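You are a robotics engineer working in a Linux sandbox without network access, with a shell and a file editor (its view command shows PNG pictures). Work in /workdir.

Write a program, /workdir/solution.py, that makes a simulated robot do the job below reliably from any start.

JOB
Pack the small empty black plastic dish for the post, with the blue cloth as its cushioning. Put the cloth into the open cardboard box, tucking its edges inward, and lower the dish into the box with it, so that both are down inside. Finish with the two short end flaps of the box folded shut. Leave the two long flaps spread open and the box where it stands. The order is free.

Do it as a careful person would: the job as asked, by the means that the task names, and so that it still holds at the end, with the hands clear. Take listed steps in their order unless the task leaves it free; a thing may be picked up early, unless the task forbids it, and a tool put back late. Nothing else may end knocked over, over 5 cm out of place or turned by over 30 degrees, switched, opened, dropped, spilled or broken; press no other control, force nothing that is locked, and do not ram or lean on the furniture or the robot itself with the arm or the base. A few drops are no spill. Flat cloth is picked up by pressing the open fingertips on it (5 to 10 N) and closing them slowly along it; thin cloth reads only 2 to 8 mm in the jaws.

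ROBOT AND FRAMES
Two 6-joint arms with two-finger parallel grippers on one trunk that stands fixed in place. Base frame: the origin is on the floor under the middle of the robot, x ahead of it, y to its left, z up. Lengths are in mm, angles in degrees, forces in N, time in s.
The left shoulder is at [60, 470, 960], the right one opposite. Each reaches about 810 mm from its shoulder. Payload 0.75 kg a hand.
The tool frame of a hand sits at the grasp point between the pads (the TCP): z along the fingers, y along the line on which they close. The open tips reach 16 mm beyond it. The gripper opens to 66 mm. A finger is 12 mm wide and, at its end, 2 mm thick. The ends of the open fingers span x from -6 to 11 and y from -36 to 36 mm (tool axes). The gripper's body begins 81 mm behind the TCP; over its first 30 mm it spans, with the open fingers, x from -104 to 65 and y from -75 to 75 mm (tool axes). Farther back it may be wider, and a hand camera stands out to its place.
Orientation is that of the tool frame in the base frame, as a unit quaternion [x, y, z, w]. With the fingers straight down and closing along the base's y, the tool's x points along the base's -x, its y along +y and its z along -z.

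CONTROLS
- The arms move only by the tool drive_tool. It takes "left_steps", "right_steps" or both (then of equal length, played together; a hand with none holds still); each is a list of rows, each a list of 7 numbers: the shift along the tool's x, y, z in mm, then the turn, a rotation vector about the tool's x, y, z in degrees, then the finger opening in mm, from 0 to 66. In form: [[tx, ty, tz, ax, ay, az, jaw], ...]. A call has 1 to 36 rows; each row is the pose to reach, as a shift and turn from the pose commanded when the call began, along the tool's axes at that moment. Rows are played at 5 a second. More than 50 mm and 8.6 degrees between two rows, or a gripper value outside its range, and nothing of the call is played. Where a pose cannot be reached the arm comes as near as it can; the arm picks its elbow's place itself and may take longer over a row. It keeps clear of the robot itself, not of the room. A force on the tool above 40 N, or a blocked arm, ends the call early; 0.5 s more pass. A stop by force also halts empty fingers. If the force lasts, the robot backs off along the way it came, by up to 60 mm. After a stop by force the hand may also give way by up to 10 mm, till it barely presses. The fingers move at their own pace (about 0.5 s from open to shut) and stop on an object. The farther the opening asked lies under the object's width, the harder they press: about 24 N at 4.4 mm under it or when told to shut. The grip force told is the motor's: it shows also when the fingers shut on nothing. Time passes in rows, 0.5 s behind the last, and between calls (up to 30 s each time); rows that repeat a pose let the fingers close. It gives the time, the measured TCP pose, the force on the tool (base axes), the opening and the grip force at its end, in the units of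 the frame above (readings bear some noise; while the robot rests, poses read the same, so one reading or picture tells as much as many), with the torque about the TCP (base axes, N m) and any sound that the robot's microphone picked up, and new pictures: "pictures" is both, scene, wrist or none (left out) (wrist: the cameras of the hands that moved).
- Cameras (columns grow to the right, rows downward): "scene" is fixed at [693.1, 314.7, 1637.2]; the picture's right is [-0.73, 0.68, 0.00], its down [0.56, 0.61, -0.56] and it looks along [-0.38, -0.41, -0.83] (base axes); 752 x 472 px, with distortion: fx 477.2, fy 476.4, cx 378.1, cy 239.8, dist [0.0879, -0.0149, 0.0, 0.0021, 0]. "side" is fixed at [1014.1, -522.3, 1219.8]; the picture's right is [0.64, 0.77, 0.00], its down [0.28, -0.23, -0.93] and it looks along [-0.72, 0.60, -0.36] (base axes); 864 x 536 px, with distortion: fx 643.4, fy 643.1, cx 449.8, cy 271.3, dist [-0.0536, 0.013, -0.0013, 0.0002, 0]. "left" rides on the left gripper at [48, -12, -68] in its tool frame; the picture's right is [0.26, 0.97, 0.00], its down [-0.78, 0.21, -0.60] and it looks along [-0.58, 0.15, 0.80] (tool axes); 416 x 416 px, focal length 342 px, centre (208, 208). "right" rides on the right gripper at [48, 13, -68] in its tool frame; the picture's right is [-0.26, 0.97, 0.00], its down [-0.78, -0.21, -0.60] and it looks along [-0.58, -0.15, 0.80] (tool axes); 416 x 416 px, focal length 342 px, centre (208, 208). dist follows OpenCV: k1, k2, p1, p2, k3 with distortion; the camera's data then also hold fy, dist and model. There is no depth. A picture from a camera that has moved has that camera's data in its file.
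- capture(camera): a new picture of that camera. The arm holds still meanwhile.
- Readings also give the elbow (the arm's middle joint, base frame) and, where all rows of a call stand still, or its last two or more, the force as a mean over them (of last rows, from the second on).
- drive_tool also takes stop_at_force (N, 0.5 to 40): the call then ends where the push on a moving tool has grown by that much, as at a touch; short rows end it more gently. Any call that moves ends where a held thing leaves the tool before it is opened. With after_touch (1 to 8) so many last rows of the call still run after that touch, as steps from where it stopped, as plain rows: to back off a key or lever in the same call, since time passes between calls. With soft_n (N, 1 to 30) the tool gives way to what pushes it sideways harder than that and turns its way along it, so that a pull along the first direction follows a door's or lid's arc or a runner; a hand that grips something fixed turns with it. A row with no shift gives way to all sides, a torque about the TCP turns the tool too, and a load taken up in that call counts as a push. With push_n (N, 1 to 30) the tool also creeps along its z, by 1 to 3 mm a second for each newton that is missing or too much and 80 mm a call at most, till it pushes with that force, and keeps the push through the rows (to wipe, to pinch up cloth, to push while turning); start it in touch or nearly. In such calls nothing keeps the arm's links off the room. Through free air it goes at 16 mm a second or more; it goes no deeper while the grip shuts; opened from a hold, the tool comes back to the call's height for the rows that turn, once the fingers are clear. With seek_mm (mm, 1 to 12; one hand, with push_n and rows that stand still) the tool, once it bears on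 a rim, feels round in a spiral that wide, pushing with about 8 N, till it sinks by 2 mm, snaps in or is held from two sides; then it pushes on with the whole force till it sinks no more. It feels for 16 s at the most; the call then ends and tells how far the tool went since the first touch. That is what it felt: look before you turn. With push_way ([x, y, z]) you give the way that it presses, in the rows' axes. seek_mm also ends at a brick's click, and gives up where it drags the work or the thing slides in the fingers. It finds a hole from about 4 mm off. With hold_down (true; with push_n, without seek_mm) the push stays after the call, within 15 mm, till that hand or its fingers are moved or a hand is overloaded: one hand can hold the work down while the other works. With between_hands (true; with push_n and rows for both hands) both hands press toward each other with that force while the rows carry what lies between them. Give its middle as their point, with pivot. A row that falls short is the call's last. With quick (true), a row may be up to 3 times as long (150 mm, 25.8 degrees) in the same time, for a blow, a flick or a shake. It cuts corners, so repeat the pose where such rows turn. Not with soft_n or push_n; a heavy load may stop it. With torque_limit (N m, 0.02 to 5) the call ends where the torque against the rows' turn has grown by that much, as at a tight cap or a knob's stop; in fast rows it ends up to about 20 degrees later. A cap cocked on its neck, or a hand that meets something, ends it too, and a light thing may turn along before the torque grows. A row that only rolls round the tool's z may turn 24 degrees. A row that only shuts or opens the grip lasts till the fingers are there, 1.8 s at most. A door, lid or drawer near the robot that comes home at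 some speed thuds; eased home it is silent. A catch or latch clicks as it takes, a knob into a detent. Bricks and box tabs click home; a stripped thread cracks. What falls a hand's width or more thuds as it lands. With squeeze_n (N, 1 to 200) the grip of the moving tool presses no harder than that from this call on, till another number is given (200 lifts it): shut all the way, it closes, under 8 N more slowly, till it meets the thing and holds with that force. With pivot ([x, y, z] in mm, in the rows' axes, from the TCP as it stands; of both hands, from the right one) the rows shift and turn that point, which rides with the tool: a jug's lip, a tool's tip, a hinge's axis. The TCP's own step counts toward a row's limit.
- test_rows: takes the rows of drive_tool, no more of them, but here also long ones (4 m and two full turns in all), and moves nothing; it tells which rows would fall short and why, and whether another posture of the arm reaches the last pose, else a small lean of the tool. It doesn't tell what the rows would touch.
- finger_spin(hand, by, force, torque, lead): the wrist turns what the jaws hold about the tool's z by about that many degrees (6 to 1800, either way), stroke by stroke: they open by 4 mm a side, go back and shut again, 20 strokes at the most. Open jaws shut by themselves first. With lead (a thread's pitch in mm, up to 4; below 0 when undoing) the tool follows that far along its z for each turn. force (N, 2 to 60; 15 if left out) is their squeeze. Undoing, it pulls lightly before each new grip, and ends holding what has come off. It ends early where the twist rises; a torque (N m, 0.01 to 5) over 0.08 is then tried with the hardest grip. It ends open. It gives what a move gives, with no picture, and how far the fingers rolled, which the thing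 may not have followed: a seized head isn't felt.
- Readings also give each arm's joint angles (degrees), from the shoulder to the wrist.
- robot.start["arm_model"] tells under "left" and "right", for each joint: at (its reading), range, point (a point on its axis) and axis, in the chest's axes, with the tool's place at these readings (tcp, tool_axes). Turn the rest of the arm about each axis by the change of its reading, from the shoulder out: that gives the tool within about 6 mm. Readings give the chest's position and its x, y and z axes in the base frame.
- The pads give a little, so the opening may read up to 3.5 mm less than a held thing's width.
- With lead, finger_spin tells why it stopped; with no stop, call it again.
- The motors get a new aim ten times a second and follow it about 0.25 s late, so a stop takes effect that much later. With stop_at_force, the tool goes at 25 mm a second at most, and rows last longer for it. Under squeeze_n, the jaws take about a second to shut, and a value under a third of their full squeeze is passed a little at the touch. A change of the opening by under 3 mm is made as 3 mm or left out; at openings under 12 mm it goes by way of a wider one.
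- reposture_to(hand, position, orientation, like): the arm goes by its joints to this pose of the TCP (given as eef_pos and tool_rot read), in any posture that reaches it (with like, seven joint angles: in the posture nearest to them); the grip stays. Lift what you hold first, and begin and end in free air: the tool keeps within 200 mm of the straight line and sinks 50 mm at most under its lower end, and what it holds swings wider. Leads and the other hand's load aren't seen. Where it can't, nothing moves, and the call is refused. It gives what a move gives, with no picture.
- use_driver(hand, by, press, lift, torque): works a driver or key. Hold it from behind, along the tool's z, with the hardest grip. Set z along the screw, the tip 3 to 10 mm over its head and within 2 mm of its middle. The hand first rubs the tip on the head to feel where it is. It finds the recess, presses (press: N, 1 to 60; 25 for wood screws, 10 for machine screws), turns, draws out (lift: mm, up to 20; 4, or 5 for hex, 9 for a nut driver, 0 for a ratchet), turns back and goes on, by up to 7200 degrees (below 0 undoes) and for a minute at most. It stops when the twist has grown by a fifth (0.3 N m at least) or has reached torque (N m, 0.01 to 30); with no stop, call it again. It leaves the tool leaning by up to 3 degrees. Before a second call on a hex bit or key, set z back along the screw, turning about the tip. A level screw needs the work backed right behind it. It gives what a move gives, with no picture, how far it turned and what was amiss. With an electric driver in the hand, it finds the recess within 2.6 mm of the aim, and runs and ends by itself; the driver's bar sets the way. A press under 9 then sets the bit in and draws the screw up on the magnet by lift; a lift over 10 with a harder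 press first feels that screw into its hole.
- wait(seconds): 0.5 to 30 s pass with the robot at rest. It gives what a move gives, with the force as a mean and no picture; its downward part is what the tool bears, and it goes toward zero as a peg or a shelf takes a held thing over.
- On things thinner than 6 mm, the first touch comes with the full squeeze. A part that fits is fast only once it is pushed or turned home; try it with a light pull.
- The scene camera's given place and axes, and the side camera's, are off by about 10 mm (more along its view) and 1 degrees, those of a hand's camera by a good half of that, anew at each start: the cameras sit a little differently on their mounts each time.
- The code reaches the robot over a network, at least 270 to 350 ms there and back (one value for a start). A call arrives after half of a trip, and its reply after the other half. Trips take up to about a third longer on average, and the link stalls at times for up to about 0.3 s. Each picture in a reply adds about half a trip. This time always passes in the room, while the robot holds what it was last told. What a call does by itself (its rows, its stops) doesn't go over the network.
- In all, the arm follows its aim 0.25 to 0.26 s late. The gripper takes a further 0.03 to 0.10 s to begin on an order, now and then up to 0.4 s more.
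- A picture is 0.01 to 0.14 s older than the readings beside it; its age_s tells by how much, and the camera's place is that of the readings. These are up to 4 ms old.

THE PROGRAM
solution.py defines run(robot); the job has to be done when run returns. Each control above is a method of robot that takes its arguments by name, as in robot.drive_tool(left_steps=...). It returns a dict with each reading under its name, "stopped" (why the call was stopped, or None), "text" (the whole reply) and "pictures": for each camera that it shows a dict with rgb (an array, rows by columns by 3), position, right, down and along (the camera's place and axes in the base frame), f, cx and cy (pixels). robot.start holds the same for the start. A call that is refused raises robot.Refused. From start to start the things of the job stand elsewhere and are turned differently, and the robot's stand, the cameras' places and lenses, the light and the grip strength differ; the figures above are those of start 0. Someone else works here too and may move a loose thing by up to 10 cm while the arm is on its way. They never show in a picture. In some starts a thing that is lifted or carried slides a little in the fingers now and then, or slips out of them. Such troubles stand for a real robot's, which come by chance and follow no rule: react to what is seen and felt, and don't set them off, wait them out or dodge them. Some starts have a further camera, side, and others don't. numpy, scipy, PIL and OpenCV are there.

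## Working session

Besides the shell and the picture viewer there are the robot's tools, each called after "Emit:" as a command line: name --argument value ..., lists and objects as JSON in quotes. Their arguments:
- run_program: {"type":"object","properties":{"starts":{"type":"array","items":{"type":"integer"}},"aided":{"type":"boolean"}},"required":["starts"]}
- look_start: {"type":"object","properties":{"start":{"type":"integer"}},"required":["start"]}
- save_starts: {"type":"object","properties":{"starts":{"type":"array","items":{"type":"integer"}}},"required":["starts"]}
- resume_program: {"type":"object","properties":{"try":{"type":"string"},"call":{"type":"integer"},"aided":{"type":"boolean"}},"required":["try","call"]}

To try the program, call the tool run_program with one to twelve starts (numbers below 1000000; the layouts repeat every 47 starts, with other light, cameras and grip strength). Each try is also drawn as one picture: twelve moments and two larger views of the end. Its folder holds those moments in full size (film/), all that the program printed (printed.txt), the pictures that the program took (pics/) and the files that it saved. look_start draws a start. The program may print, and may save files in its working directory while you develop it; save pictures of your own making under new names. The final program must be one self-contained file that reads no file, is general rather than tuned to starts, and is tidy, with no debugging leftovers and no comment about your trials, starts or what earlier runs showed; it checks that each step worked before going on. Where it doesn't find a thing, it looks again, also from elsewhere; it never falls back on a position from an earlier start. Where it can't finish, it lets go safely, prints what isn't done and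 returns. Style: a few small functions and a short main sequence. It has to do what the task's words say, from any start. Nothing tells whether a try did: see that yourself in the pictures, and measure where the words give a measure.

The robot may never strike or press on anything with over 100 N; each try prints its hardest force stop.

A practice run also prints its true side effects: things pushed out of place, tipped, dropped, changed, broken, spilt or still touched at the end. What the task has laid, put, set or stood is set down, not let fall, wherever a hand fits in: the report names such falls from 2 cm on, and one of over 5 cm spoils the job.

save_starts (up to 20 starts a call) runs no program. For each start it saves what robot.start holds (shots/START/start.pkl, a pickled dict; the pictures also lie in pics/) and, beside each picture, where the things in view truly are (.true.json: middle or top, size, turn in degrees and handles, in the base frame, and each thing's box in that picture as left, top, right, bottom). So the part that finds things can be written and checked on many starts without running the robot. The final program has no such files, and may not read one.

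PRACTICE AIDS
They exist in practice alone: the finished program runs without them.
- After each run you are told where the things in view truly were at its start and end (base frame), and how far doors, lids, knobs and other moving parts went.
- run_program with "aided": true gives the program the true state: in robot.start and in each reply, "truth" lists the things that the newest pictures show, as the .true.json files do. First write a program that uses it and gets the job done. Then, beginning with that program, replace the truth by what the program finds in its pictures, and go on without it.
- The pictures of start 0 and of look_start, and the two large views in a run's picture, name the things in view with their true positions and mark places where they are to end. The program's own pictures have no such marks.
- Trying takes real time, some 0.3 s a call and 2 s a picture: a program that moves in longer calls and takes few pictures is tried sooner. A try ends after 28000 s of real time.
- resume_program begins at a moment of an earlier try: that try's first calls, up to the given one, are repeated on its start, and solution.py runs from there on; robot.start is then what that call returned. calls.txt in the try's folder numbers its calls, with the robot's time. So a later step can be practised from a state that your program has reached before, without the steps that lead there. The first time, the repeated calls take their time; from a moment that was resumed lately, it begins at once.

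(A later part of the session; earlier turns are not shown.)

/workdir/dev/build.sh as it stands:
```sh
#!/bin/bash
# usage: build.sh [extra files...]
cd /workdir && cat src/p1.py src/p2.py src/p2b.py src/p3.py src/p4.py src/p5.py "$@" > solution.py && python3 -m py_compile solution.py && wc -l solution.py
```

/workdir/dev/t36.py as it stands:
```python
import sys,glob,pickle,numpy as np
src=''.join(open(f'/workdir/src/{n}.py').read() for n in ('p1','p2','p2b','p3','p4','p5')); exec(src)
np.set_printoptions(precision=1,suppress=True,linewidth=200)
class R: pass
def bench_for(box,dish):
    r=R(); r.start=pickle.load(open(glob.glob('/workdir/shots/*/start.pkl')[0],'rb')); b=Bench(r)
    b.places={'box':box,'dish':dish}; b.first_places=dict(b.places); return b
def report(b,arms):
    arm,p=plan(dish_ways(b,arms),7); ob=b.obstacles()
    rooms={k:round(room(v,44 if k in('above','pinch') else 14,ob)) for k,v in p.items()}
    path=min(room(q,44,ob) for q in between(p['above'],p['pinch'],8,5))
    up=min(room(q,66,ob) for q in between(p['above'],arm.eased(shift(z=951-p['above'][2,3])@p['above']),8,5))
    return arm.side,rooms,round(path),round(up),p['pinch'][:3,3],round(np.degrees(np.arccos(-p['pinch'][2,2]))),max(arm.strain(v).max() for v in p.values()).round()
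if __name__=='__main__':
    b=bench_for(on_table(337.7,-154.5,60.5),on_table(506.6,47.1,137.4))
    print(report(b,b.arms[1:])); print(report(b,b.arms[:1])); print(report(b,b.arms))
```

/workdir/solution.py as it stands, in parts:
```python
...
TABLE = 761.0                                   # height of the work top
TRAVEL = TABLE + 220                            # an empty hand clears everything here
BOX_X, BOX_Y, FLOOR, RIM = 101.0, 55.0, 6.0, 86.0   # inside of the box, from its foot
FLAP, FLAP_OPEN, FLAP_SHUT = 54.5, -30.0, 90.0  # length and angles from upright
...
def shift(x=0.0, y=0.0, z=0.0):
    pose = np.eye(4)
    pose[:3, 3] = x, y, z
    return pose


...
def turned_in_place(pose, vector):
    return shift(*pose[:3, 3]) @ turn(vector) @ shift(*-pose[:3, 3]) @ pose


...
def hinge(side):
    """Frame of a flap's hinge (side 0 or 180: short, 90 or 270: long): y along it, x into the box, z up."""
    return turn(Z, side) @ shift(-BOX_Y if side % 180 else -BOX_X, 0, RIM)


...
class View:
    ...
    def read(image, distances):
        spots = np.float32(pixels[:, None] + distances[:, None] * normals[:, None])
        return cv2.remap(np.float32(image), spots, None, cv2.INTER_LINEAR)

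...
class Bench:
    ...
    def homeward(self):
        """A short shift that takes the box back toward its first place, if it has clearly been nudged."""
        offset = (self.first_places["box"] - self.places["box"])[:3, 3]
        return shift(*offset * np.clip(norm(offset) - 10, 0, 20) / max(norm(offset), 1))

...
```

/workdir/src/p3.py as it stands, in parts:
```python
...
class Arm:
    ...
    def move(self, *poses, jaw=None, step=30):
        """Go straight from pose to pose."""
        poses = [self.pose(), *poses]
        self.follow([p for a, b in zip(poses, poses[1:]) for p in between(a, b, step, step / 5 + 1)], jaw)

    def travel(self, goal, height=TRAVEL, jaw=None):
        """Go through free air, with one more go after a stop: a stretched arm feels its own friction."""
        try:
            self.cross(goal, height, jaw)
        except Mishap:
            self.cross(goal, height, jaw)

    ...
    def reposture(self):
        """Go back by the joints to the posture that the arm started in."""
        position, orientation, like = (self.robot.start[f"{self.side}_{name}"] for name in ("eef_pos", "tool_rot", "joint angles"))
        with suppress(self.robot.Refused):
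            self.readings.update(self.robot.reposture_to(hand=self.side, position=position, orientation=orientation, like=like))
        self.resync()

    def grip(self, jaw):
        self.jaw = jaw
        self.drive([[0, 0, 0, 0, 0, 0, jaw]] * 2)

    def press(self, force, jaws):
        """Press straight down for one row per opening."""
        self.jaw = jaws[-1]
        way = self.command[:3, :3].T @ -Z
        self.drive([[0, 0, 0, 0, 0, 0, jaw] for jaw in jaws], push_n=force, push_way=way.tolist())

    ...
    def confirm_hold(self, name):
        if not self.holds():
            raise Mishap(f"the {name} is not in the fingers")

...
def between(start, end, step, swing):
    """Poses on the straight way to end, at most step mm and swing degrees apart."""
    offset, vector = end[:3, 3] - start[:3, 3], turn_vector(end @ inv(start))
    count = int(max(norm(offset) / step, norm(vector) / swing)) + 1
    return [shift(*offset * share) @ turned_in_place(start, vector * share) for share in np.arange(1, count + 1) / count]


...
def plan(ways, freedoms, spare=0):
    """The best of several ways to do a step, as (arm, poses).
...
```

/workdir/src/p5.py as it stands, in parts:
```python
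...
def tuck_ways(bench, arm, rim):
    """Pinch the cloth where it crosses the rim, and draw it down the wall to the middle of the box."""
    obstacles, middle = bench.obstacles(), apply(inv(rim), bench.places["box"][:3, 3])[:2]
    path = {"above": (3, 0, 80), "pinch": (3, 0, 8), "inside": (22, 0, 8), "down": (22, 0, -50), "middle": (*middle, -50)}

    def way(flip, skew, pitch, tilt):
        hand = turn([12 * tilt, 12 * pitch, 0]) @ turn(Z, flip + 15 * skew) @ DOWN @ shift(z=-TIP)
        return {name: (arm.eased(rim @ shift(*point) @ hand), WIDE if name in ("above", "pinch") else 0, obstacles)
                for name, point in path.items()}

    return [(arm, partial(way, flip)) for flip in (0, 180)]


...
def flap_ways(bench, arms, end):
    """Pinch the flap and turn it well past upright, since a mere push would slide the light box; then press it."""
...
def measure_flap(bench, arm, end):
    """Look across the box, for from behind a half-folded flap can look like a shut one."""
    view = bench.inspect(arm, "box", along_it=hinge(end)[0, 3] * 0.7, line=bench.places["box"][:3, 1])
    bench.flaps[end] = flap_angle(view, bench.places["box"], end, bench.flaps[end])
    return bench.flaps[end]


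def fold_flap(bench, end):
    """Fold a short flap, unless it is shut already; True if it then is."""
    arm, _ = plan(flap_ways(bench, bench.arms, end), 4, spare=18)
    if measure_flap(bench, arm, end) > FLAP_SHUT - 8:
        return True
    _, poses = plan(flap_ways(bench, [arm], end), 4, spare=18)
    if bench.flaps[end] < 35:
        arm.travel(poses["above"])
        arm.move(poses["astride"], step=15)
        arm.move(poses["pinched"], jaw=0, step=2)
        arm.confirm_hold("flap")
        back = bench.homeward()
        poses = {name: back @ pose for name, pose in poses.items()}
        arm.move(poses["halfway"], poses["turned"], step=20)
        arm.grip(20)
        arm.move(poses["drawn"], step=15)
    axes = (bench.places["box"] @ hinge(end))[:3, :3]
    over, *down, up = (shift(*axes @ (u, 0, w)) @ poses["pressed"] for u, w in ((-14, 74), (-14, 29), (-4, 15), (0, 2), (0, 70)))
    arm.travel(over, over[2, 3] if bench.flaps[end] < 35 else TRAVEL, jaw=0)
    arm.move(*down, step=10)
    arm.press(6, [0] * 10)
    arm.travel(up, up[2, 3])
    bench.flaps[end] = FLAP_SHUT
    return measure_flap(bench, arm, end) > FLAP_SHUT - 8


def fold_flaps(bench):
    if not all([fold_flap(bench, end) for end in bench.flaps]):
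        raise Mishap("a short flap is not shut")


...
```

```bash
cd /workdir; python3 dev/t36.py; grep -h "^Trouble\|^Not done" runs/0{1[6-9],2}*/printed.txt | cut -c1-90 | sed 's/row [0-9]*/row N/' | sort | uniq -c | sort -rn; grep -l "^Trouble.*fingers" runs/0{1[6-9],2}*/printed.txt; awk 'length>120{print FILENAME":"FNR": "length}' src/*.py; python3 -m pyflakes --version 2>&1 | head -1
```

```text
('right', {'above': 11, 'pinch': 11, 'over': 36, 'seated': 9}, 11, 10, array([548.9,   8.2, 794. ]), 34, np.float64(2.0))
('left', {'above': 35, 'pinch': 35, 'over': 30, 'seated': 2}, 35, 37, array([464.3,  86. , 794. ]), 21, np.float64(4.0))
('right', {'above': 11, 'pinch': 11, 'over': 36, 'seated': 9}, 11, 10, array([548.9,   8.2, 794. ]), 34, np.float64(2.0))
     22 Trouble: a short flap is not shut
     16 Trouble: injected
     12 Trouble: the right hand did not arrive
      6 Trouble: the dish is no longer under the hand
      6 Trouble: the cloth is not in the fingers
      4 Trouble: the cloth is not all in the box
      4 Not done: lowering the dish into the box, folding the short flaps shut
      3 Trouble: stopped in row N (right hand): the force on the tool passed its limit at 40 N (th
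      2 Trouble: the cloth was not found
      2 Trouble: the cloth could not be measured
      2 Not done: putting the cloth into the box, lowering the dish into the box, folding the shor
      1 Trouble: the dish is not in the fingers
      1 Not done: folding the short flaps shut
runs/016_start0/printed.txt
runs/016_start1/printed.txt
runs/016_start6/printed.txt
runs/016_start7/printed.txt
runs/018_start16/printed.txt
runs/021_start75/printed.txt
runs/022_start107/printed.txt
src/p3.py:145: 131
src/p3.py:147: 128
src/p3.py:179: 121
src/p5.py:64: 122
src/p5.py:246: 129
python3.13: No module named pyflakes
```

```bash
cd /workdir; for s in 121 135; do echo == $s; grep -v '^\s*$' runs/026_start$s/printed.txt | sed -n '/^#24/,/^#5[0]/p' | grep -v "TRUE\|fit " | cut -c1-125; done
```

```text
== 121
#24 r cross<travel t=68/285 at=[ 334. -118. 1073.] err=[-0.8 -1.6  0.8] F=[ 1.  1. -4.] jaw=65.5/0.1 
   match 025_right 9x4 score=0.83 at=[416.9 -60. ] yaw=136
   in box 0.15 None
   match 026_scene 1x40 score=0.85 at=[540.  48.] yaw=143
   plan left {'pinch': '[494.  83. 794.] 10', 'seated': '[376. -21. 825.] 2'}
#27 r cross<travel t=75/294 at=[ 280. -410. 1091.] err=[-0.7 -3.8 -1.9] F=[11.  6.  6.] jaw=65.5/0.1 
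#28 l cross<travel t=78/298 at=[ 329.   27. 1061.] err=[ 1.6 -1.6 -2.9] F=[-14.  23. -13.] jaw=66.1/0.1 
   match 029_left 9x4 score=0.85 at=[411.6 -48. ] yaw=136
#30 l cross<travel t=82/302 at=[470.  86. 958.] err=[-5.2  1.3  1.2] F=[-18.  18.  -5.] jaw=66.1/0.1 
   match 031_left 1x40 score=0.80 at=[537.  48.] yaw=143
   plan left {'pinch': '[491.  83. 794.] 10', 'seated': '[372. -14. 827.] 0'}
#32 l cross<travel t=90/312 at=[482.  87. 848.] err=[1.3 2.3 1.2] F=[ 3. -4.  5.] jaw=66.1/0.1 
   match 033_left 1x40 score=0.30 at=[527.7  82.5] yaw=142
#34 l grip<release t=92/315 at=[482.  87. 848.] err=[ 1.2  2.5 -0.1] F=[ 3. -3.  5.] jaw=66.1/0.0 
#35 l move<release t=94/317 at=[476.  91. 947.] err=[ 0.5 -0.5  2. ] F=[-1.  1. -8.] jaw=66.1/0.2 
#36 l cross<travel t=100/323 at=[ 280.  410. 1089.] err=[-1.   1.3 -2.6] F=[10. -4.  5.] jaw=66.1/0.0 
   match 037_scene 1x40 score=0.85 at=[606.  -3.] yaw=140
   plan left {'pinch': '[562.  34. 794.] 25', 'seated': '[372. -16. 828.] 4'}
#38 l cross<travel t=106/331 at=[ 323.   37. 1061.] err=[ 3.4 -2.4 -1.7] F=[-11.  19. -10.] jaw=66.1/0.0 
   match 039_left 9x4 score=0.86 at=[411.  -50.9] yaw=137
#40 l cross<travel t=110/336 at=[508.  58. 951.] err=[-4.6  1.4 -3.1] F=[-19.  17.  -4.] jaw=66.1/0.1 
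   match 041_left 1x40 score=0.66 at=[597.3  -0.3] yaw=140
   plan left {'pinch': '[554.  35. 794.] 23', 'seated': '[372. -17. 828.] 4'}
#42 l cross<travel t=118/346 at=[543.  53. 843.] err=[-1.   1.2  0.4] F=[ 2. -4.  5.] jaw=66.1/0.0 
   match 043_left 1x40 score=0.55 at=[589.1   1.7] yaw=140
#44 l move<lower_dish t=121/349 at=[545.  38. 793.] err=[-0.3 -1.   0.9] F=[-19.  17.   4.] jaw=43.9/0.0 
#45 l grip<lower_dish t=123/351 at=[545.  38. 793.] err=[ 0.2 -2.   0.6] F=[-11.  10.   3.] jaw=2.0/22.0 
#46 l move<lower_dish t=124/353 at=[552.  46. 828.] err=[ 2.5 -3.4  4.6] F=[-3.  1. -9.] jaw=2.0/21.8 
#47 l cross<travel t=127/357 at=[372. -17. 952.] err=[ 3.1 -5.4  0.3] F=[-18.  28.  -8.] jaw=2.0/21.8 
#48 l move<lower_dish t=130/366 at=[372. -17. 827.] err=[-0.9  1.6  8. ] F=[-12.  17.   4.] jaw=2.2/21.6 
#49 l grip<release t=132/375 at=[372. -17. 827.] err=[-1.3  2.   7.2] F=[-12.  16.  -3.] jaw=14.0/0.1 
#50 l move<release t=135/378 at=[375. -15. 927.] err=[-0.5  3.3  5.3] F=[ 11. -17.  -2.] jaw=14.0/0.2 
== 135
```

```bash
cd /workdir; python3 - <<'E'
p='src/p3.py'; s=open(p).read()
s=s.replace('''        position, orientation, like = (self.robot.start[f"{self.side}_{name}"] for name in ("eef_pos", "tool_rot", "joint angles"))
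        with suppress(self.robot.Refused):
            self.readings.update(self.robot.reposture_to(hand=self.side, position=position, orientation=orientation, like=like))
''','''        names = {"position": "eef_pos", "orientation": "tool_rot", "like": "joint angles"}
        posture = {key: self.robot.start[f"{self.side}_{name}"] for key, name in names.items()}
        with suppress(self.robot.Refused):
            self.readings.update(self.robot.reposture_to(hand=self.side, **posture))
''')
s=s.replace('''    return [shift(*offset * share) @ turned_in_place(start, vector * share) for share in np.arange(1, count + 1) / count]
''','''    shares = np.arange(1, count + 1) / count
    return [shift(*offset * share) @ turned_in_place(start, vector * share) for share in shares]
''')
open(p,'w').write(s)
p='src/p5.py'; s=open(p).read()
s=s.replace('''    path = {"above": (3, 0, 80), "pinch": (3, 0, 8), "inside": (22, 0, 8), "down": (22, 0, -50), "middle": (*middle, -50)}
''','''    path = {"above": (3, 0, 80), "pinch": (3, 0, 8), "inside": (22, 0, 8),
            "down": (22, 0, -50), "middle": (*middle, -50)}
''')
old=s[s.index("def fold_flap(bench, end):"):s.index("def fold_flaps(bench):")]
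new='''def turn_flap(bench, arm, poses):
    arm.travel(poses["above"])
    arm.move(poses["astride"], step=15)
    arm.move(poses["pinched"], jaw=0, step=2)
    arm.confirm_hold("flap")
    back = bench.homeward()
    arm.move(back @ poses["halfway"], back @ poses["turned"], step=20)
    arm.grip(20)
    arm.move(back @ poses["drawn"], step=15)
    return back


def press_flap(arm, pressed, frame, height):
    """Come over at a height, and sweep the flap down with the shut fingertips."""
    path = (-14, 0, 74), (-14, 0, 29), (-4, 0, 15), (0, 0, 2), (0, 0, 70)
    over, *down, up = (shift(*frame[:3, :3] @ offset) @ pressed for offset in path)
    arm.travel(over, max(height, over[2, 3]), jaw=0)
    arm.move(*down, step=10)
    arm.press(6, [0] * 10)
    arm.travel(up, up[2, 3])


def fold_flap(bench, end):
    """Fold a short flap, unless it is shut already; True if it then is."""
    arm, _ = plan(flap_ways(bench, bench.arms, end), 4, spare=18)
    if measure_flap(bench, arm, end) > FLAP_SHUT - 8:
        return True
    _, poses = plan(flap_ways(bench, [arm], end), 4, spare=18)
    frame = bench.places["box"] @ hinge(end)
    if bench.flaps[end] < 35:
        box_shift = turn_flap(bench, arm, poses)
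        press_flap(arm, box_shift @ poses["pressed"], frame, TABLE + RIM)
    else:
        press_flap(arm, poses["pressed"], frame, TRAVEL)
    bench.flaps[end] = FLAP_SHUT
    return measure_flap(bench, arm, end) > FLAP_SHUT - 8


'''
new=new.replace('''def turn_flap(bench, arm, poses):
''','''def turn_flap(bench, arm, poses):
    """Pinch the flap and turn it inward. Returns the shift by which this eases the box back home."""
''')
s=s.replace(old,new)
open(p,'w').write(s)
E
dev/build.sh; awk 'length>120{print FILENAME":"FNR": "length}' solution.py; python3 - <<'E'
import ast,re,collections
s=open('/workdir/solution.py').read(); t=ast.parse(s)
defs=[n.name for n in ast.walk(t) if isinstance(n,(ast.FunctionDef,ast.ClassDef))]
for n in t.body:
    if isinstance(n,ast.Assign): defs+=[x.id for tt in n.targets for x in ast.walk(tt) if isinstance(x,ast.Name)]
    if isinstance(n,(ast.Import,ast.ImportFrom)): defs+=[a.asname or a.name for a in n.names]
uses=collections.Counter([n.id for n in ast.walk(t) if isinstance(n,ast.Name) and isinstance(n.ctx,ast.Load)]+[n.attr for n in ast.walk(t) if isinstance(n,ast.Attribute) and isinstance(n.ctx,ast.Load)])
print('unused',[d for d in defs if not uses[d]])
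for f in ast.walk(t):
    if isinstance(f,ast.FunctionDef):
        st={n.id for n in ast.walk(f) if isinstance(n,ast.Name) and isinstance(n.ctx,ast.Store)}|{a.arg for a in f.args.args}
        ld={n.id for n in ast.walk(f) if isinstance(n,ast.Name) and isinstance(n.ctx,ast.Load)}
        if st-ld-{'_','self'}: print(f.name,st-ld)
print(max((f.end_lineno-f.lineno,f.name) for f in ast.walk(t) if isinstance(f,ast.FunctionDef)))
E
grep -n "truth\|open(\|pickle\|imwrite" solution.py; cp -r src src_bak_027; cp solution.py dev/clean_027.py
```

```text
1060 solution.py
unused ['__init__', '__init__', '__init__']
(27, 'fit_edges')
```

Emit:
run_program --starts '[200,201,202,203,204,205,206,207,208,209,210,211]'

```text
start 200: the program ran to its end; ended at 196 s after 74 calls; force stops 0; side effects: none; picture: runs/027_start200/film.png
truly, at the start (base frame, mm): wiping cloth middle [682.0, 128.0, 764.0], its own corners [[536.0, 253.0, 764.0], [556.0, -7.0, 765.0], [818.0, 9.0, 764.0], [799.0, 268.0, 765.0]], 100% lying open; box top [421.0, 74.0, 767.0], turned 105.0 degrees; small plastic tub middle [530.0, 338.0, 780.0], turned -1.0 degrees; left box flap middle [450.0, -38.0, 870.0], turned to -30.0 degrees (shut 90.0, open -12.0); right box flap middle [392.0, 186.0, 870.0], turned to -30.0 degrees (shut 90.0, open -12.0); rear box flap middle [342.0, 53.0, 854.0], turned to -80.0 degrees (shut 90.0, open -12.0); front box flap middle [500.0, 95.0, 854.0], turned to -80.0 degrees (shut 90.0, open -12.0); open cardboard box middle [421.0, 74.0, 804.0], turned 105.0 degrees
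truly, at the end (base frame, mm): wiping cloth middle [426.0, 63.0, 784.0], its own corners [[419.0, -40.0, 799.0], [381.0, 107.0, 769.0], [388.0, 136.0, 770.0], [406.0, -42.0, 783.0]], 27% lying open; box top [422.0, 61.0, 767.0], turned 102.0 degrees; small plastic tub middle [410.0, 62.0, 811.0], turned 10.0 degrees; left box flap middle [438.0, -11.0, 848.0], turned to 90.0 degrees (shut 90.0, open -12.0); right box flap middle [407.0, 134.0, 848.0], turned to 90.0 degrees (shut 90.0, open -12.0); rear box flap middle [342.0, 44.0, 854.0], turned to -80.0 degrees (shut 90.0, open -12.0)
truly, parts that move: left box flap turns from 90 (shut) to -12 (open) degrees: -30 at the start, -30.1 to 90 on the way, 90 at the end; right box flap turns from 90 (shut) to -12 (open) degrees: -30 at the start, -30.1 to 90 on the way, 90 at the end; rear box flap turns from 90 (shut) to -12 (open) degrees: -80 at the start, -80 to -80 on the way, -80 at the end; front box flap turns from 90 (shut) to -12 (open) degrees: -80 at the start, -80 to -80 on the way, -80 at the end
Packed.

start 201: the program ran to its end; ended at 207 s after 81 calls; force stops 0; side effects: none; picture: runs/027_start201/film.png
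truly, at the start (base frame, mm): wiping cloth middle [608.0, -214.0, 764.0], its own corners [[593.0, -24.0, 764.0], [424.0, -221.0, 765.0], [620.0, -395.0, 764.0], [790.0, -198.0, 765.0]], 100% lying open; box top [419.0, -31.0, 767.0], turned -152.0 degrees; small plastic tub middle [595.0, 116.0, 780.0], turned 133.0 degrees; left box flap middle [521.0, 23.0, 870.0], turned to -30.0 degrees (shut 90.0, open -12.0); right box flap middle [316.0, -85.0, 870.0], turned to -30.0 degrees (shut 90.0, open -12.0); front box flap middle [380.0, 41.0, 854.0], turned to -80.0 degrees (shut 90.0, open -12.0); rear box flap middle [457.0, -103.0, 854.0], turned to -80.0 degrees (shut 90.0, open -12.0); open cardboard box middle [419.0, -31.0, 804.0], turned -152.0 degrees
truly, at the end (base frame, mm): wiping cloth middle [410.0, -53.0, 785.0], its own corners [[474.0, 14.0, 771.0], [342.0, -99.0, 770.0], [346.0, -129.0, 776.0], [474.0, -68.0, 770.0]], 29% lying open; box top [411.0, -42.0, 767.0], turned -153.0 degrees; small plastic tub middle [401.0, -34.0, 809.0], turned -64.0 degrees; left box flap middle [477.0, -8.0, 848.0], turned to 90.0 degrees (shut 90.0, open -12.0); right box flap middle [346.0, -75.0, 848.0], turned to 90.0 degrees (shut 90.0, open -12.0); rear box flap middle [449.0, -114.0, 854.0], turned to -80.0 degrees (shut 90.0, open -12.0)
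truly, parts that move: left box flap turns from 90 (shut) to -12 (open) degrees: -30 at the start, -30.4 to 90 on the way, 90 at the end; right box flap turns from 90 (shut) to -12 (open) degrees: -30 at the start, -30.1 to 90 on the way, 90 at the end; front box flap turns from 90 (shut) to -12 (open) degrees: -80 at the start, -80 to -80 on the way, -80 at the end; rear box flap turns from 90 (shut) to -12 (open) degrees: -80 at the start, -80 to -80 on the way, -80 at the end
Packed.

start 202: the program ran to its end; ended at 184 s after 73 calls; force stops 0; side effects: none; picture: runs/027_start202/film.png
truly, at the start (base frame, mm): wiping cloth middle [732.0, 79.0, 764.0], its own corners [[586.0, 203.0, 764.0], [606.0, -57.0, 765.0], [868.0, -41.0, 764.0], [849.0, 219.0, 765.0]], 100% lying open; small plastic tub middle [573.0, 284.0, 780.0], turned -101.0 degrees; left box flap middle [420.0, -62.0, 870.0], turned to -30.0 degrees (shut 90.0, open -12.0); right box flap middle [528.0, 144.0, 870.0], turned to -30.0 degrees (shut 90.0, open -12.0); rear box flap middle [401.0, 79.0, 854.0], turned to -80.0 degrees (shut 90.0, open -12.0); open cardboard box middle [474.0, 41.0, 804.0], turned 62.0 degrees; front box flap middle [547.0, 3.0, 854.0], turned to -80.0 degrees (shut 90.0, open -12.0)
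truly, at the end (base frame, mm): wiping cloth middle [469.0, 52.0, 787.0], its own corners [[494.0, 77.0, 799.0], [456.0, 29.0, 769.0], [464.0, -38.0, 777.0], [537.0, 74.0, 779.0]], 24% lying open; small plastic tub middle [476.0, 21.0, 812.0], turned 152.0 degrees; left box flap middle [435.0, -26.0, 848.0], turned to 90.0 degrees (shut 90.0, open -12.0); right box flap middle [509.0, 102.0, 848.0], turned to 90.0 degrees (shut 90.0, open -12.0); rear box flap middle [401.0, 79.0, 854.0], turned to -80.0 degrees (shut 90.0, open -12.0)
truly, parts that move: left box flap turns from 90 (shut) to -12 (open) degrees: -30 at the start, -30.1 to 90 on the way, 90 at the end; right box flap turns from 90 (shut) to -12 (open) degrees: -30 at the start, -30.2 to 90 on the way, 90 at the end; rear box flap turns from 90 (shut) to -12 (open) degrees: -80 at the start, -80 to -80 on the way, -80 at the end; front box flap turns from 90 (shut) to -12 (open) degrees: -80 at the start, -80 to -80 on the way, -80 at the end
Packed.

start 203: the program ran to its end; ended at 214 s after 76 calls; force stops 0; side effects: none; picture: runs/027_start203/film.png
truly, at the start (base frame, mm): wiping cloth middle [644.0, -250.0, 764.0], its own corners [[629.0, -59.0, 764.0], [459.0, -256.0, 765.0], [656.0, -430.0, 764.0], [826.0, -234.0, 765.0]], 100% lying open; box top [429.0, -88.0, 767.0], turned -123.0 degrees; small plastic tub middle [610.0, 83.0, 780.0], turned -178.0 degrees; left box flap middle [492.0, 9.0, 870.0], turned to -30.0 degrees (shut 90.0, open -12.0); right box flap middle [365.0, -184.0, 870.0], turned to -30.0 degrees (shut 90.0, open -12.0); front box flap middle [360.0, -43.0, 854.0], turned to -80.0 degrees (shut 90.0, open -12.0); open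 cardboard box middle [429.0, -88.0, 804.0], turned -123.0 degrees; rear box flap middle [497.0, -133.0, 854.0], turned to -80.0 degrees (shut 90.0, open -12.0)
truly, at the end (base frame, mm): wiping cloth middle [423.0, -83.0, 785.0], its own corners [[423.0, -107.0, 769.0], [471.0, -62.0, 770.0], [426.0, 1.0, 770.0], [352.0, -106.0, 769.0]], 27% lying open; small plastic tub middle [427.0, -104.0, 818.0], turned 151.0 degrees; left box flap middle [472.0, -25.0, 848.0], turned to 90.0 degrees (shut 90.0, open -12.0); right box flap middle [387.0, -146.0, 848.0], turned to 90.0 degrees (shut 90.0, open -12.0); rear box flap middle [497.0, -132.0, 854.0], turned to -80.0 degrees (shut 90.0, open -12.0); front box flap middle [362.0, -39.0, 854.0], turned to -80.0 degrees (shut 90.0, open -12.0)
truly, parts that move: left box flap turns from 90 (shut) to -12 (open) degrees: -30 at the start, -30.3 to 90 on the way, 90 at the end; right box flap turns from 90 (shut) to -12 (open) degrees: -30 at the start, -30.1 to 90 on the way, 90 at the end; front box flap turns from 90 (shut) to -12 (open) degrees: -80 at the start, -80 to -80 on the way, -80 at the end; rear box flap turns from 90 (shut) to -12 (open) degrees: -80 at the start, -80 to -80 on the way, -80 at the end
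Packed.

start 204: the program ran to its end; ended at 191 s after 76 calls; force stops 0; side effects: none; picture: runs/027_start204/film.png
truly, at the start (base frame, mm): wiping cloth middle [573.0, -179.0, 764.0], its own corners [[558.0, 12.0, 764.0], [388.0, -185.0, 765.0], [585.0, -360.0, 764.0], [755.0, -163.0, 765.0]], 100% lying open; box top [422.0, -12.0, 767.0], turned 44.0 degrees; small plastic tub middle [614.0, 69.0, 780.0], turned 47.0 degrees; left box flap middle [339.0, -92.0, 870.0], turned to -30.0 degrees (shut 90.0, open -12.0); right box flap middle [505.0, 69.0, 870.0], turned to -30.0 degrees (shut 90.0, open -12.0); rear box flap middle [365.0, 47.0, 854.0], turned to -80.0 degrees (shut 90.0, open -12.0); front box flap middle [479.0, -71.0, 854.0], turned to -80.0 degrees (shut 90.0, open -12.0); open cardboard box middle [422.0, -12.0, 804.0], turned 44.0 degrees
truly, at the end (base frame, mm): wiping cloth middle [412.0, -27.0, 785.0], its own corners [[423.0, 54.0, 770.0], [321.0, -33.0, 770.0], [328.0, -43.0, 774.0], [491.0, -25.0, 771.0]], 32% lying open; box top [420.0, -14.0, 767.0], turned 38.0 degrees; small plastic tub middle [420.0, -1.0, 804.0], turned -48.0 degrees; left box flap middle [362.0, -59.0, 848.0], turned to 90.0 degrees (shut 90.0, open -12.0); right box flap middle [478.0, 32.0, 848.0], turned to 90.0 degrees (shut 90.0, open -12.0); rear box flap middle [370.0, 51.0, 854.0], turned to -80.0 degrees (shut 90.0, open -12.0)
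truly, parts that move: left box flap turns from 90 (shut) to -12 (open) degrees: -30 at the start, -30.1 to 90 on the way, 90 at the end; right box flap turns from 90 (shut) to -12 (open) degrees: -30 at the start, -30.2 to 90 on the way, 90 at the end; rear box flap turns from 90 (shut) to -12 (open) degrees: -80 at the start, -80 to -80 on the way, -80 at the end; front box flap turns from 90 (shut) to -12 (open) degrees: -80 at the start, -80 to -80 on the way, -80 at the end
Packed.

start 205: the program ran to its end; ended at 206 s after 77 calls; force stops 0; side effects: none; picture: runs/027_start205/film.png
truly, at the start (base frame, mm): wiping cloth middle [573.0, -179.0, 764.0], its own corners [[558.0, 12.0, 764.0], [388.0, -186.0, 765.0], [585.0, -360.0, 764.0], [755.0, -163.0, 765.0]], 100% lying open; box top [382.0, -42.0, 767.0], turned -123.0 degrees; small plastic tub middle [586.0, 152.0, 780.0], turned -136.0 degrees; left box flap middle [444.0, 55.0, 870.0], turned to -30.0 degrees (shut 90.0, open -12.0); right box flap middle [320.0, -140.0, 870.0], turned to -30.0 degrees (shut 90.0, open -12.0); front box flap middle [313.0, 2.0, 854.0], turned to -80.0 degrees (shut 90.0, open -12.0); rear box flap middle [451.0, -86.0, 854.0], turned to -80.0 degrees (shut 90.0, open -12.0); open cardboard box middle [382.0, -42.0, 804.0], turned -123.0 degrees
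truly, at the end (base frame, mm): wiping cloth middle [376.0, -38.0, 784.0], its own corners [[394.0, 47.0, 770.0], [401.0, 25.0, 769.0], [329.0, -88.0, 770.0], [376.0, -109.0, 769.0]], 27% lying open; small plastic tub middle [385.0, -60.0, 814.0], turned 151.0 degrees; left box flap middle [422.0, 23.0, 848.0], turned to 90.0 degrees (shut 90.0, open -12.0); right box flap middle [343.0, -102.0, 848.0], turned to 90.0 degrees (shut 90.0, open -12.0); rear box flap middle [452.0, -83.0, 854.0], turned to -80.0 degrees (shut 90.0, open -12.0)
truly, parts that move: left box flap turns from 90 (shut) to -12 (open) degrees: -30 at the start, -30.1 to 90 on the way, 90 at the end; right box flap turns from 90 (shut) to -12 (open) degrees: -30 at the start, -30.1 to 90 on the way, 90 at the end; front box flap turns from 90 (shut) to -12 (open) degrees: -80 at the start, -80 to -80 on the way, -80 at the end; rear box flap turns from 90 (shut) to -12 (open) degrees: -80 at the start, -80 to -80 on the way, -80 at the end
Packed.

start 206: the program ran to its end; ended at 209 s after 75 calls; force stops 0; side effects: none; picture: runs/027_start206/film.png
truly, at the start (base frame, mm): wiping cloth middle [573.0, -179.0, 764.0], its own corners [[558.0, 12.0, 764.0], [388.0, -186.0, 765.0], [585.0, -360.0, 764.0], [755.0, -163.0, 765.0]], 100% lying open; box top [342.0, -87.0, 767.0], turned -131.0 degrees; small plastic tub middle [478.0, 54.0, 780.0], turned 74.0 degrees; left box flap middle [418.0, 0.0, 870.0], turned to -30.0 degrees (shut 90.0, open -12.0); right box flap middle [265.0, -174.0, 870.0], turned to -30.0 degrees (shut 90.0, open -12.0); front box flap middle [280.0, -33.0, 854.0], turned to -80.0 degrees (shut 90.0, open -12.0); rear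 box flap middle [403.0, -141.0, 854.0], turned to -80.0 degrees (shut 90.0, open -12.0); open cardboard box middle [342.0, -87.0, 804.0], turned -131.0 degrees
truly, at the end (base frame, mm): wiping cloth middle [349.0, -67.0, 785.0], its own corners [[406.0, -7.0, 770.0], [358.0, -17.0, 770.0], [310.0, -95.0, 770.0], [327.0, -145.0, 769.0]], 27% lying open; small plastic tub middle [352.0, -95.0, 814.0], turned 145.0 degrees; left box flap middle [394.0, -25.0, 848.0], turned to 90.0 degrees (shut 90.0, open -12.0); right box flap middle [299.0, -139.0, 848.0], turned to 90.0 degrees (shut 90.0, open -12.0); rear box flap middle [410.0, -134.0, 854.0], turned to -80.0 degrees (shut 90.0, open -12.0)
truly, parts that move: left box flap turns from 90 (shut) to -12 (open) degrees: -30 at the start, -30.4 to 90 on the way, 90 at the end; right box flap turns from 90 (shut) to -12 (open) degrees: -30 at the start, -30.1 to 90 on the way, 90 at the end; front box flap turns from 90 (shut) to -12 (open) degrees: -80 at the start, -80 to -80 on the way, -80 at the end; rear box flap turns from 90 (shut) to -12 (open) degrees: -80 at the start, -80 to -80 on the way, -80 at the end
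Packed.

start 207: the program ran to its end; ended at 204 s after 76 calls; force stops 0; side effects: none; picture: runs/027_start207/film.png
truly, at the start (base frame, mm): wiping cloth middle [573.0, -179.0, 764.0], its own corners [[558.0, 12.0, 764.0], [388.0, -186.0, 765.0], [585.0, -360.0, 764.0], [755.0, -163.0, 765.0]], 100% lying open; box top [345.0, -69.0, 767.0], turned 26.0 degrees; small plastic tub middle [552.0, 110.0, 780.0], turned 13.0 degrees; left box flap middle [241.0, -121.0, 870.0], turned to -30.0 degrees (shut 90.0, open -12.0); right box flap middle [449.0, -18.0, 870.0], turned to -30.0 degrees (shut 90.0, open -12.0); front box flap middle [381.0, -143.0, 854.0], turned to -80.0 degrees (shut 90.0, open -12.0); rear box flap middle [309.0, 4.0, 854.0], turned to -80.0 degrees (shut 90.0, open -12.0); open cardboard box middle [345.0, -69.0, 804.0], turned 26.0 degrees
truly, at the end (base frame, mm): wiping cloth middle [356.0, -70.0, 784.0], its own corners [[319.0, -131.0, 770.0], [392.0, -56.0, 789.0], [416.0, -27.0, 771.0], [274.0, -138.0, 772.0]], 28% lying open; small plastic tub middle [340.0, -62.0, 821.0], turned -71.0 degrees; left box flap middle [285.0, -96.0, 848.0], turned to 90.0 degrees (shut 90.0, open -12.0); right box flap middle [424.0, -48.0, 849.0], turned to 90.0 degrees (shut 90.0, open -12.0); front box flap middle [381.0, -149.0, 854.0], turned to -80.0 degrees (shut 90.0, open -12.0)
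truly, parts that move: left box flap turns from 90 (shut) to -12 (open) degrees: -30 at the start, -30.1 to 90 on the way, 90 at the end; right box flap turns from 90 (shut) to -12 (open) degrees: -30 at the start, -30.1 to 90 on the way, 90 at the end; front box flap turns from 90 (shut) to -12 (open) degrees: -80 at the start, -80 to -80 on the way, -80 at the end; rear box flap turns from 90 (shut) to -12 (open) degrees: -80 at the start, -80 to -80 on the way, -80 at the end
Packed.

start 208: the program ran to its end; ended at 235 s after 87 calls; force stops 0; side effects: none; picture: runs/027_start208/film.png
truly, at the start (base frame, mm): wiping cloth middle [573.0, -179.0, 764.0], its own corners [[558.0, 12.0, 764.0], [388.0, -186.0, 765.0], [585.0, -360.0, 764.0], [755.0, -163.0, 765.0]], 100% lying open; box top [337.0, -60.0, 767.0], turned -121.0 degrees; small plastic tub middle [600.0, 103.0, 780.0], turned -178.0 degrees; left box flap middle [397.0, 39.0, 870.0], turned to -30.0 degrees (shut 90.0, open -12.0); right box flap middle [278.0, -159.0, 870.0], turned to -30.0 degrees (shut 90.0, open -12.0); front box flap middle [267.0, -18.0, 854.0], turned to -80.0 degrees (shut 90.0, open -12.0); rear box flap middle [408.0, -102.0, 854.0], turned to -80.0 degrees (shut 90.0, open -12.0); open cardboard box middle [337.0, -60.0, 804.0], turned -121.0 degrees
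truly, at the end (base frame, mm): wiping cloth middle [325.0, -56.0, 785.0], its own corners [[369.0, 15.0, 770.0], [326.0, -18.0, 770.0], [269.0, -66.0, 773.0], [280.0, -86.0, 771.0]], 28% lying open; small plastic tub middle [343.0, -38.0, 817.0], turned 154.0 degrees; left box flap middle [364.0, 14.0, 848.0], turned to 90.0 degrees (shut 90.0, open -12.0); right box flap middle [300.0, -120.0, 848.0], turned to 90.0 degrees (shut 90.0, open -12.0); rear box flap middle [406.0, -88.0, 854.0], turned to -80.0 degrees (shut 90.0, open -12.0)
truly, parts that move: left box flap turns from 90 (shut) to -12 (open) degrees: -30 at the start, -30.1 to 90 on the way, 90 at the end; right box flap turns from 90 (shut) to -12 (open) degrees: -30 at the start, -30.1 to 90 on the way, 90 at the end; front box flap turns from 90 (shut) to -12 (open) degrees: -80 at the start, -80 to -80 on the way, -80 at the end; rear box flap turns from 90 (shut) to -12 (open) degrees: -80 at the start, -80 to -80 on the way, -80 at the end
Packed.

start 209: the program ran to its end; ended at 190 s after 74 calls; force stops 0; side effects: none; picture: runs/027_start209/film.png
truly, at the start (base frame, mm): wiping cloth middle [573.0, -250.0, 764.0], its own corners [[558.0, -59.0, 764.0], [388.0, -256.0, 765.0], [585.0, -430.0, 764.0], [755.0, -234.0, 765.0]], 100% lying open; small plastic tub middle [524.0, 35.0, 780.0], turned 84.0 degrees; left box flap middle [301.0, -248.0, 870.0], turned to -30.0 degrees (shut 90.0, open -12.0); right box flap middle [361.0, -24.0, 870.0], turned to -30.0 degrees (shut 90.0, open -12.0); rear box flap middle [252.0, -115.0, 854.0], turned to -80.0 degrees (shut 90.0, open -12.0); front box flap middle [410.0, -157.0, 854.0], turned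 to -80.0 degrees (shut 90.0, open -12.0); open cardboard box middle [331.0, -136.0, 804.0], turned 75.0 degrees
truly, at the end (base frame, mm): wiping cloth middle [335.0, -139.0, 783.0], its own corners [[354.0, -216.0, 770.0], [339.0, -70.0, 769.0], [334.0, -50.0, 770.0], [302.0, -176.0, 769.0]], 30% lying open; small plastic tub middle [345.0, -138.0, 815.0], turned -10.0 degrees; left box flap middle [318.0, -212.0, 848.0], turned to 90.0 degrees (shut 90.0, open -12.0); right box flap middle [349.0, -68.0, 848.0], turned to 90.0 degrees (shut 90.0, open -12.0); front box flap middle [414.0, -157.0, 854.0], turned to -80.0 degrees (shut 90.0, open -12.0); rear box flap middle [254.0, -123.0, 854.0], turned to -80.0 degrees (shut 90.0, open -12.0); open cardboard box middle [334.0, -140.0, 804.0], turned 78.0 degrees
truly, parts that move: left box flap turns from 90 (shut) to -12 (open) degrees: -30 at the start, -30.1 to 90 on the way, 90 at the end; right box flap turns from 90 (shut) to -12 (open) degrees: -30 at the start, -30.2 to 90 on the way, 90 at the end; rear box flap turns from 90 (shut) to -12 (open) degrees: -80 at the start, -80 to -80 on the way, -80 at the end; front box flap turns from 90 (shut) to -12 (open) degrees: -80 at the start, -80 to -80 on the way, -80 at the end
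Packed.

start 210: the program ran to its end; ended at 198 s after 79 calls; force stops 0; side effects: none; picture: runs/027_start210/film.png
truly, at the start (base frame, mm): wiping cloth middle [644.0, -179.0, 764.0], its own corners [[629.0, 12.0, 764.0], [459.0, -186.0, 765.0], [656.0, -360.0, 764.0], [826.0, -163.0, 765.0]], 100% lying open; box top [419.0, -8.0, 767.0], turned 43.0 degrees; small plastic tub middle [544.0, 111.0, 780.0], turned -132.0 degrees; left box flap middle [334.0, -87.0, 870.0], turned to -30.0 degrees (shut 90.0, open -12.0); right box flap middle [503.0, 71.0, 870.0], turned to -30.0 degrees (shut 90.0, open -12.0); rear box flap middle [363.0, 51.0, 854.0], turned to -80.0 degrees (shut 90.0, open -12.0); front box flap middle [474.0, -68.0, 854.0], turned to -80.0 degrees (shut 90.0, open -12.0); open cardboard box middle [419.0, -8.0, 804.0], turned 43.0 degrees
truly, at the end (base frame, mm): wiping cloth middle [420.0, -28.0, 784.0], its own corners [[410.0, 41.0, 782.0], [336.0, -74.0, 769.0], [322.0, -60.0, 771.0], [454.0, -37.0, 769.0]], 30% lying open; box top [420.0, -21.0, 767.0], turned 42.0 degrees; small plastic tub middle [430.0, -2.0, 806.0], turned -52.0 degrees; left box flap middle [365.0, -71.0, 848.0], turned to 90.0 degrees (shut 90.0, open -12.0); right box flap middle [474.0, 29.0, 848.0], turned to 90.0 degrees (shut 90.0, open -12.0)
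truly, parts that move: left box flap turns from 90 (shut) to -12 (open) degrees: -30 at the start, -30.1 to 90 on the way, 90 at the end; right box flap turns from 90 (shut) to -12 (open) degrees: -30 at the start, -30.2 to 90 on the way, 90 at the end; rear box flap turns from 90 (shut) to -12 (open) degrees: -80 at the start, -80 to -80 on the way, -80 at the end; front box flap turns from 90 (shut) to -12 (open) degrees: -80 at the start, -80 to -80 on the way, -80 at the end
Packed.

start 211: the program ran to its end; ended at 1402 s after 596 calls; force stops 5, the hardest at 40 N; side effects: slip tub was dropped, not set down; picture: runs/027_start211/film.png
truly, at the start (base frame, mm): wiping cloth middle [573.0, -250.0, 764.0], its own corners [[558.0, -59.0, 764.0], [388.0, -256.0, 765.0], [585.0, -430.0, 764.0], [755.0, -234.0, 765.0]], 100% lying open; box top [351.0, -116.0, 767.0], turned 76.0 degrees; small plastic tub middle [519.0, 96.0, 780.0], turned -32.0 degrees; left box flap middle [323.0, -228.0, 870.0], turned to -30.0 degrees (shut 90.0, open -12.0); right box flap middle [378.0, -3.0, 870.0], turned to -30.0 degrees (shut 90.0, open -12.0); rear box flap middle [271.0, -97.0, 854.0], turned to -80.0 degrees (shut 90.0, open -12.0); front box flap middle [430.0, -135.0, 854.0], turned to -80.0 degrees (shut 90.0, open -12.0); open cardboard box middle [351.0, -116.0, 804.0], turned 76.0 degrees
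truly, at the end (base frame, mm): wiping cloth middle [347.0, -128.0, 793.0], its own corners [[353.0, -232.0, 770.0], [332.0, -63.0, 770.0], [315.0, -38.0, 770.0], [342.0, -184.0, 770.0]], 26% lying open; small plastic tub middle [211.0, 99.0, 65.0], turned 120.0 degrees; left box flap middle [305.0, -240.0, 870.0], turned to -30.2 degrees (shut 90.0, open -12.0); right box flap middle [368.0, -16.0, 869.0], turned to -32.5 degrees (shut 90.0, open -12.0); front box flap middle [415.0, -151.0, 854.0], turned to -80.0 degrees (shut 90.0, open -12.0); rear box flap middle [258.0, -106.0, 854.0], turned to -80.0 degrees (shut 90.0, open -12.0); open cardboard box middle [336.0, -128.0, 804.0], turned 74.0 degrees
truly, parts that move: left box flap turns from 90 (shut) to -12 (open) degrees: -30 at the start, -30.2 to -30 on the way, -30.2 at the end; right box flap turns from 90 (shut) to -12 (open) degrees: -30 at the start, -32.5 to -30 on the way, -32.5 at the end; rear box flap turns from 90 (shut) to -12 (open) degrees: -80 at the start, -80 to -80 on the way, -80 at the end; front box flap turns from 90 (shut) to -12 (open) degrees: -80 at the start, -80 to -80 on the way, -80 at the end
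Trouble: stopped in row 3 (left hand): the force on the tool passed its limit at 40 N (the readings are from after the stop); the commanded pose is now the measured one
Trouble: the left hand did not arrive
Trouble: the dish could not be measured
Trouble: the dish could not be measured
Trouble: the dish could not be measured
Not done: lowering the dish into the box, folding the short flaps shut
```

```bash
cd /workdir; sed -n '28,62p' runs/027_start211/calls.txt | cut -c1-220; ls runs/027_start211/pics | grep png | head -24 | tr '\n' ' '; ls runs/027_start211/film
```

```text
28 84.0 s drive_tool
29 84.4 s capture
30 87.8 s drive_tool
31 88.1 s capture
32 93.5 s drive_tool
33 93.9 s capture
34 95.9 s drive_tool
35 98.3 s drive_tool
36 101.8 s drive_tool
37 102.1 s capture
38 108.2 s drive_tool
39 108.5 s capture
40 111.9 s drive_tool
41 112.3 s capture
42 118.5 s drive_tool
43 118.8 s capture
44 121.7 s drive_tool
45 123.1 s drive_tool
46 125.2 s drive_tool
47 126.5 s drive_tool
48 127.9 s drive_tool
49 129.3 s drive_tool
50 130.7 s drive_tool
51 132.7 s reposture_to
52 136.2 s drive_tool
53 138.8 s drive_tool
54 139.1 s capture
55 140.5 s capture
56 144.5 s drive_tool
57 144.8 s capture
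58 148.4 s drive_tool
59 148.8 s capture
60 152.7 s drive_tool
61 154.9 s drive_tool
62 155.3 s capture
000_left.png 000_right.png 000_scene.png 000_side.png 001_scene.png 005_right.png 006_scene.png 008_right.png 010_right.png 031_right.png 034_right.png 035_scene.png 039_left.png 041_left.png 044_left.png 049_scene.png 052_left.png 054_left.png 057_left.png 070_right.png 071_scene.png 073_scene.png 075_left.png 079_right.png 00_0s.png
01_76s.png
02_200s.png
03_363s.png
04_562s.png
05_698s.png
06_863s.png
07_995s.png
08_1117s.png
09_1194s.png
10_1276s.png
11_1402s.png
```

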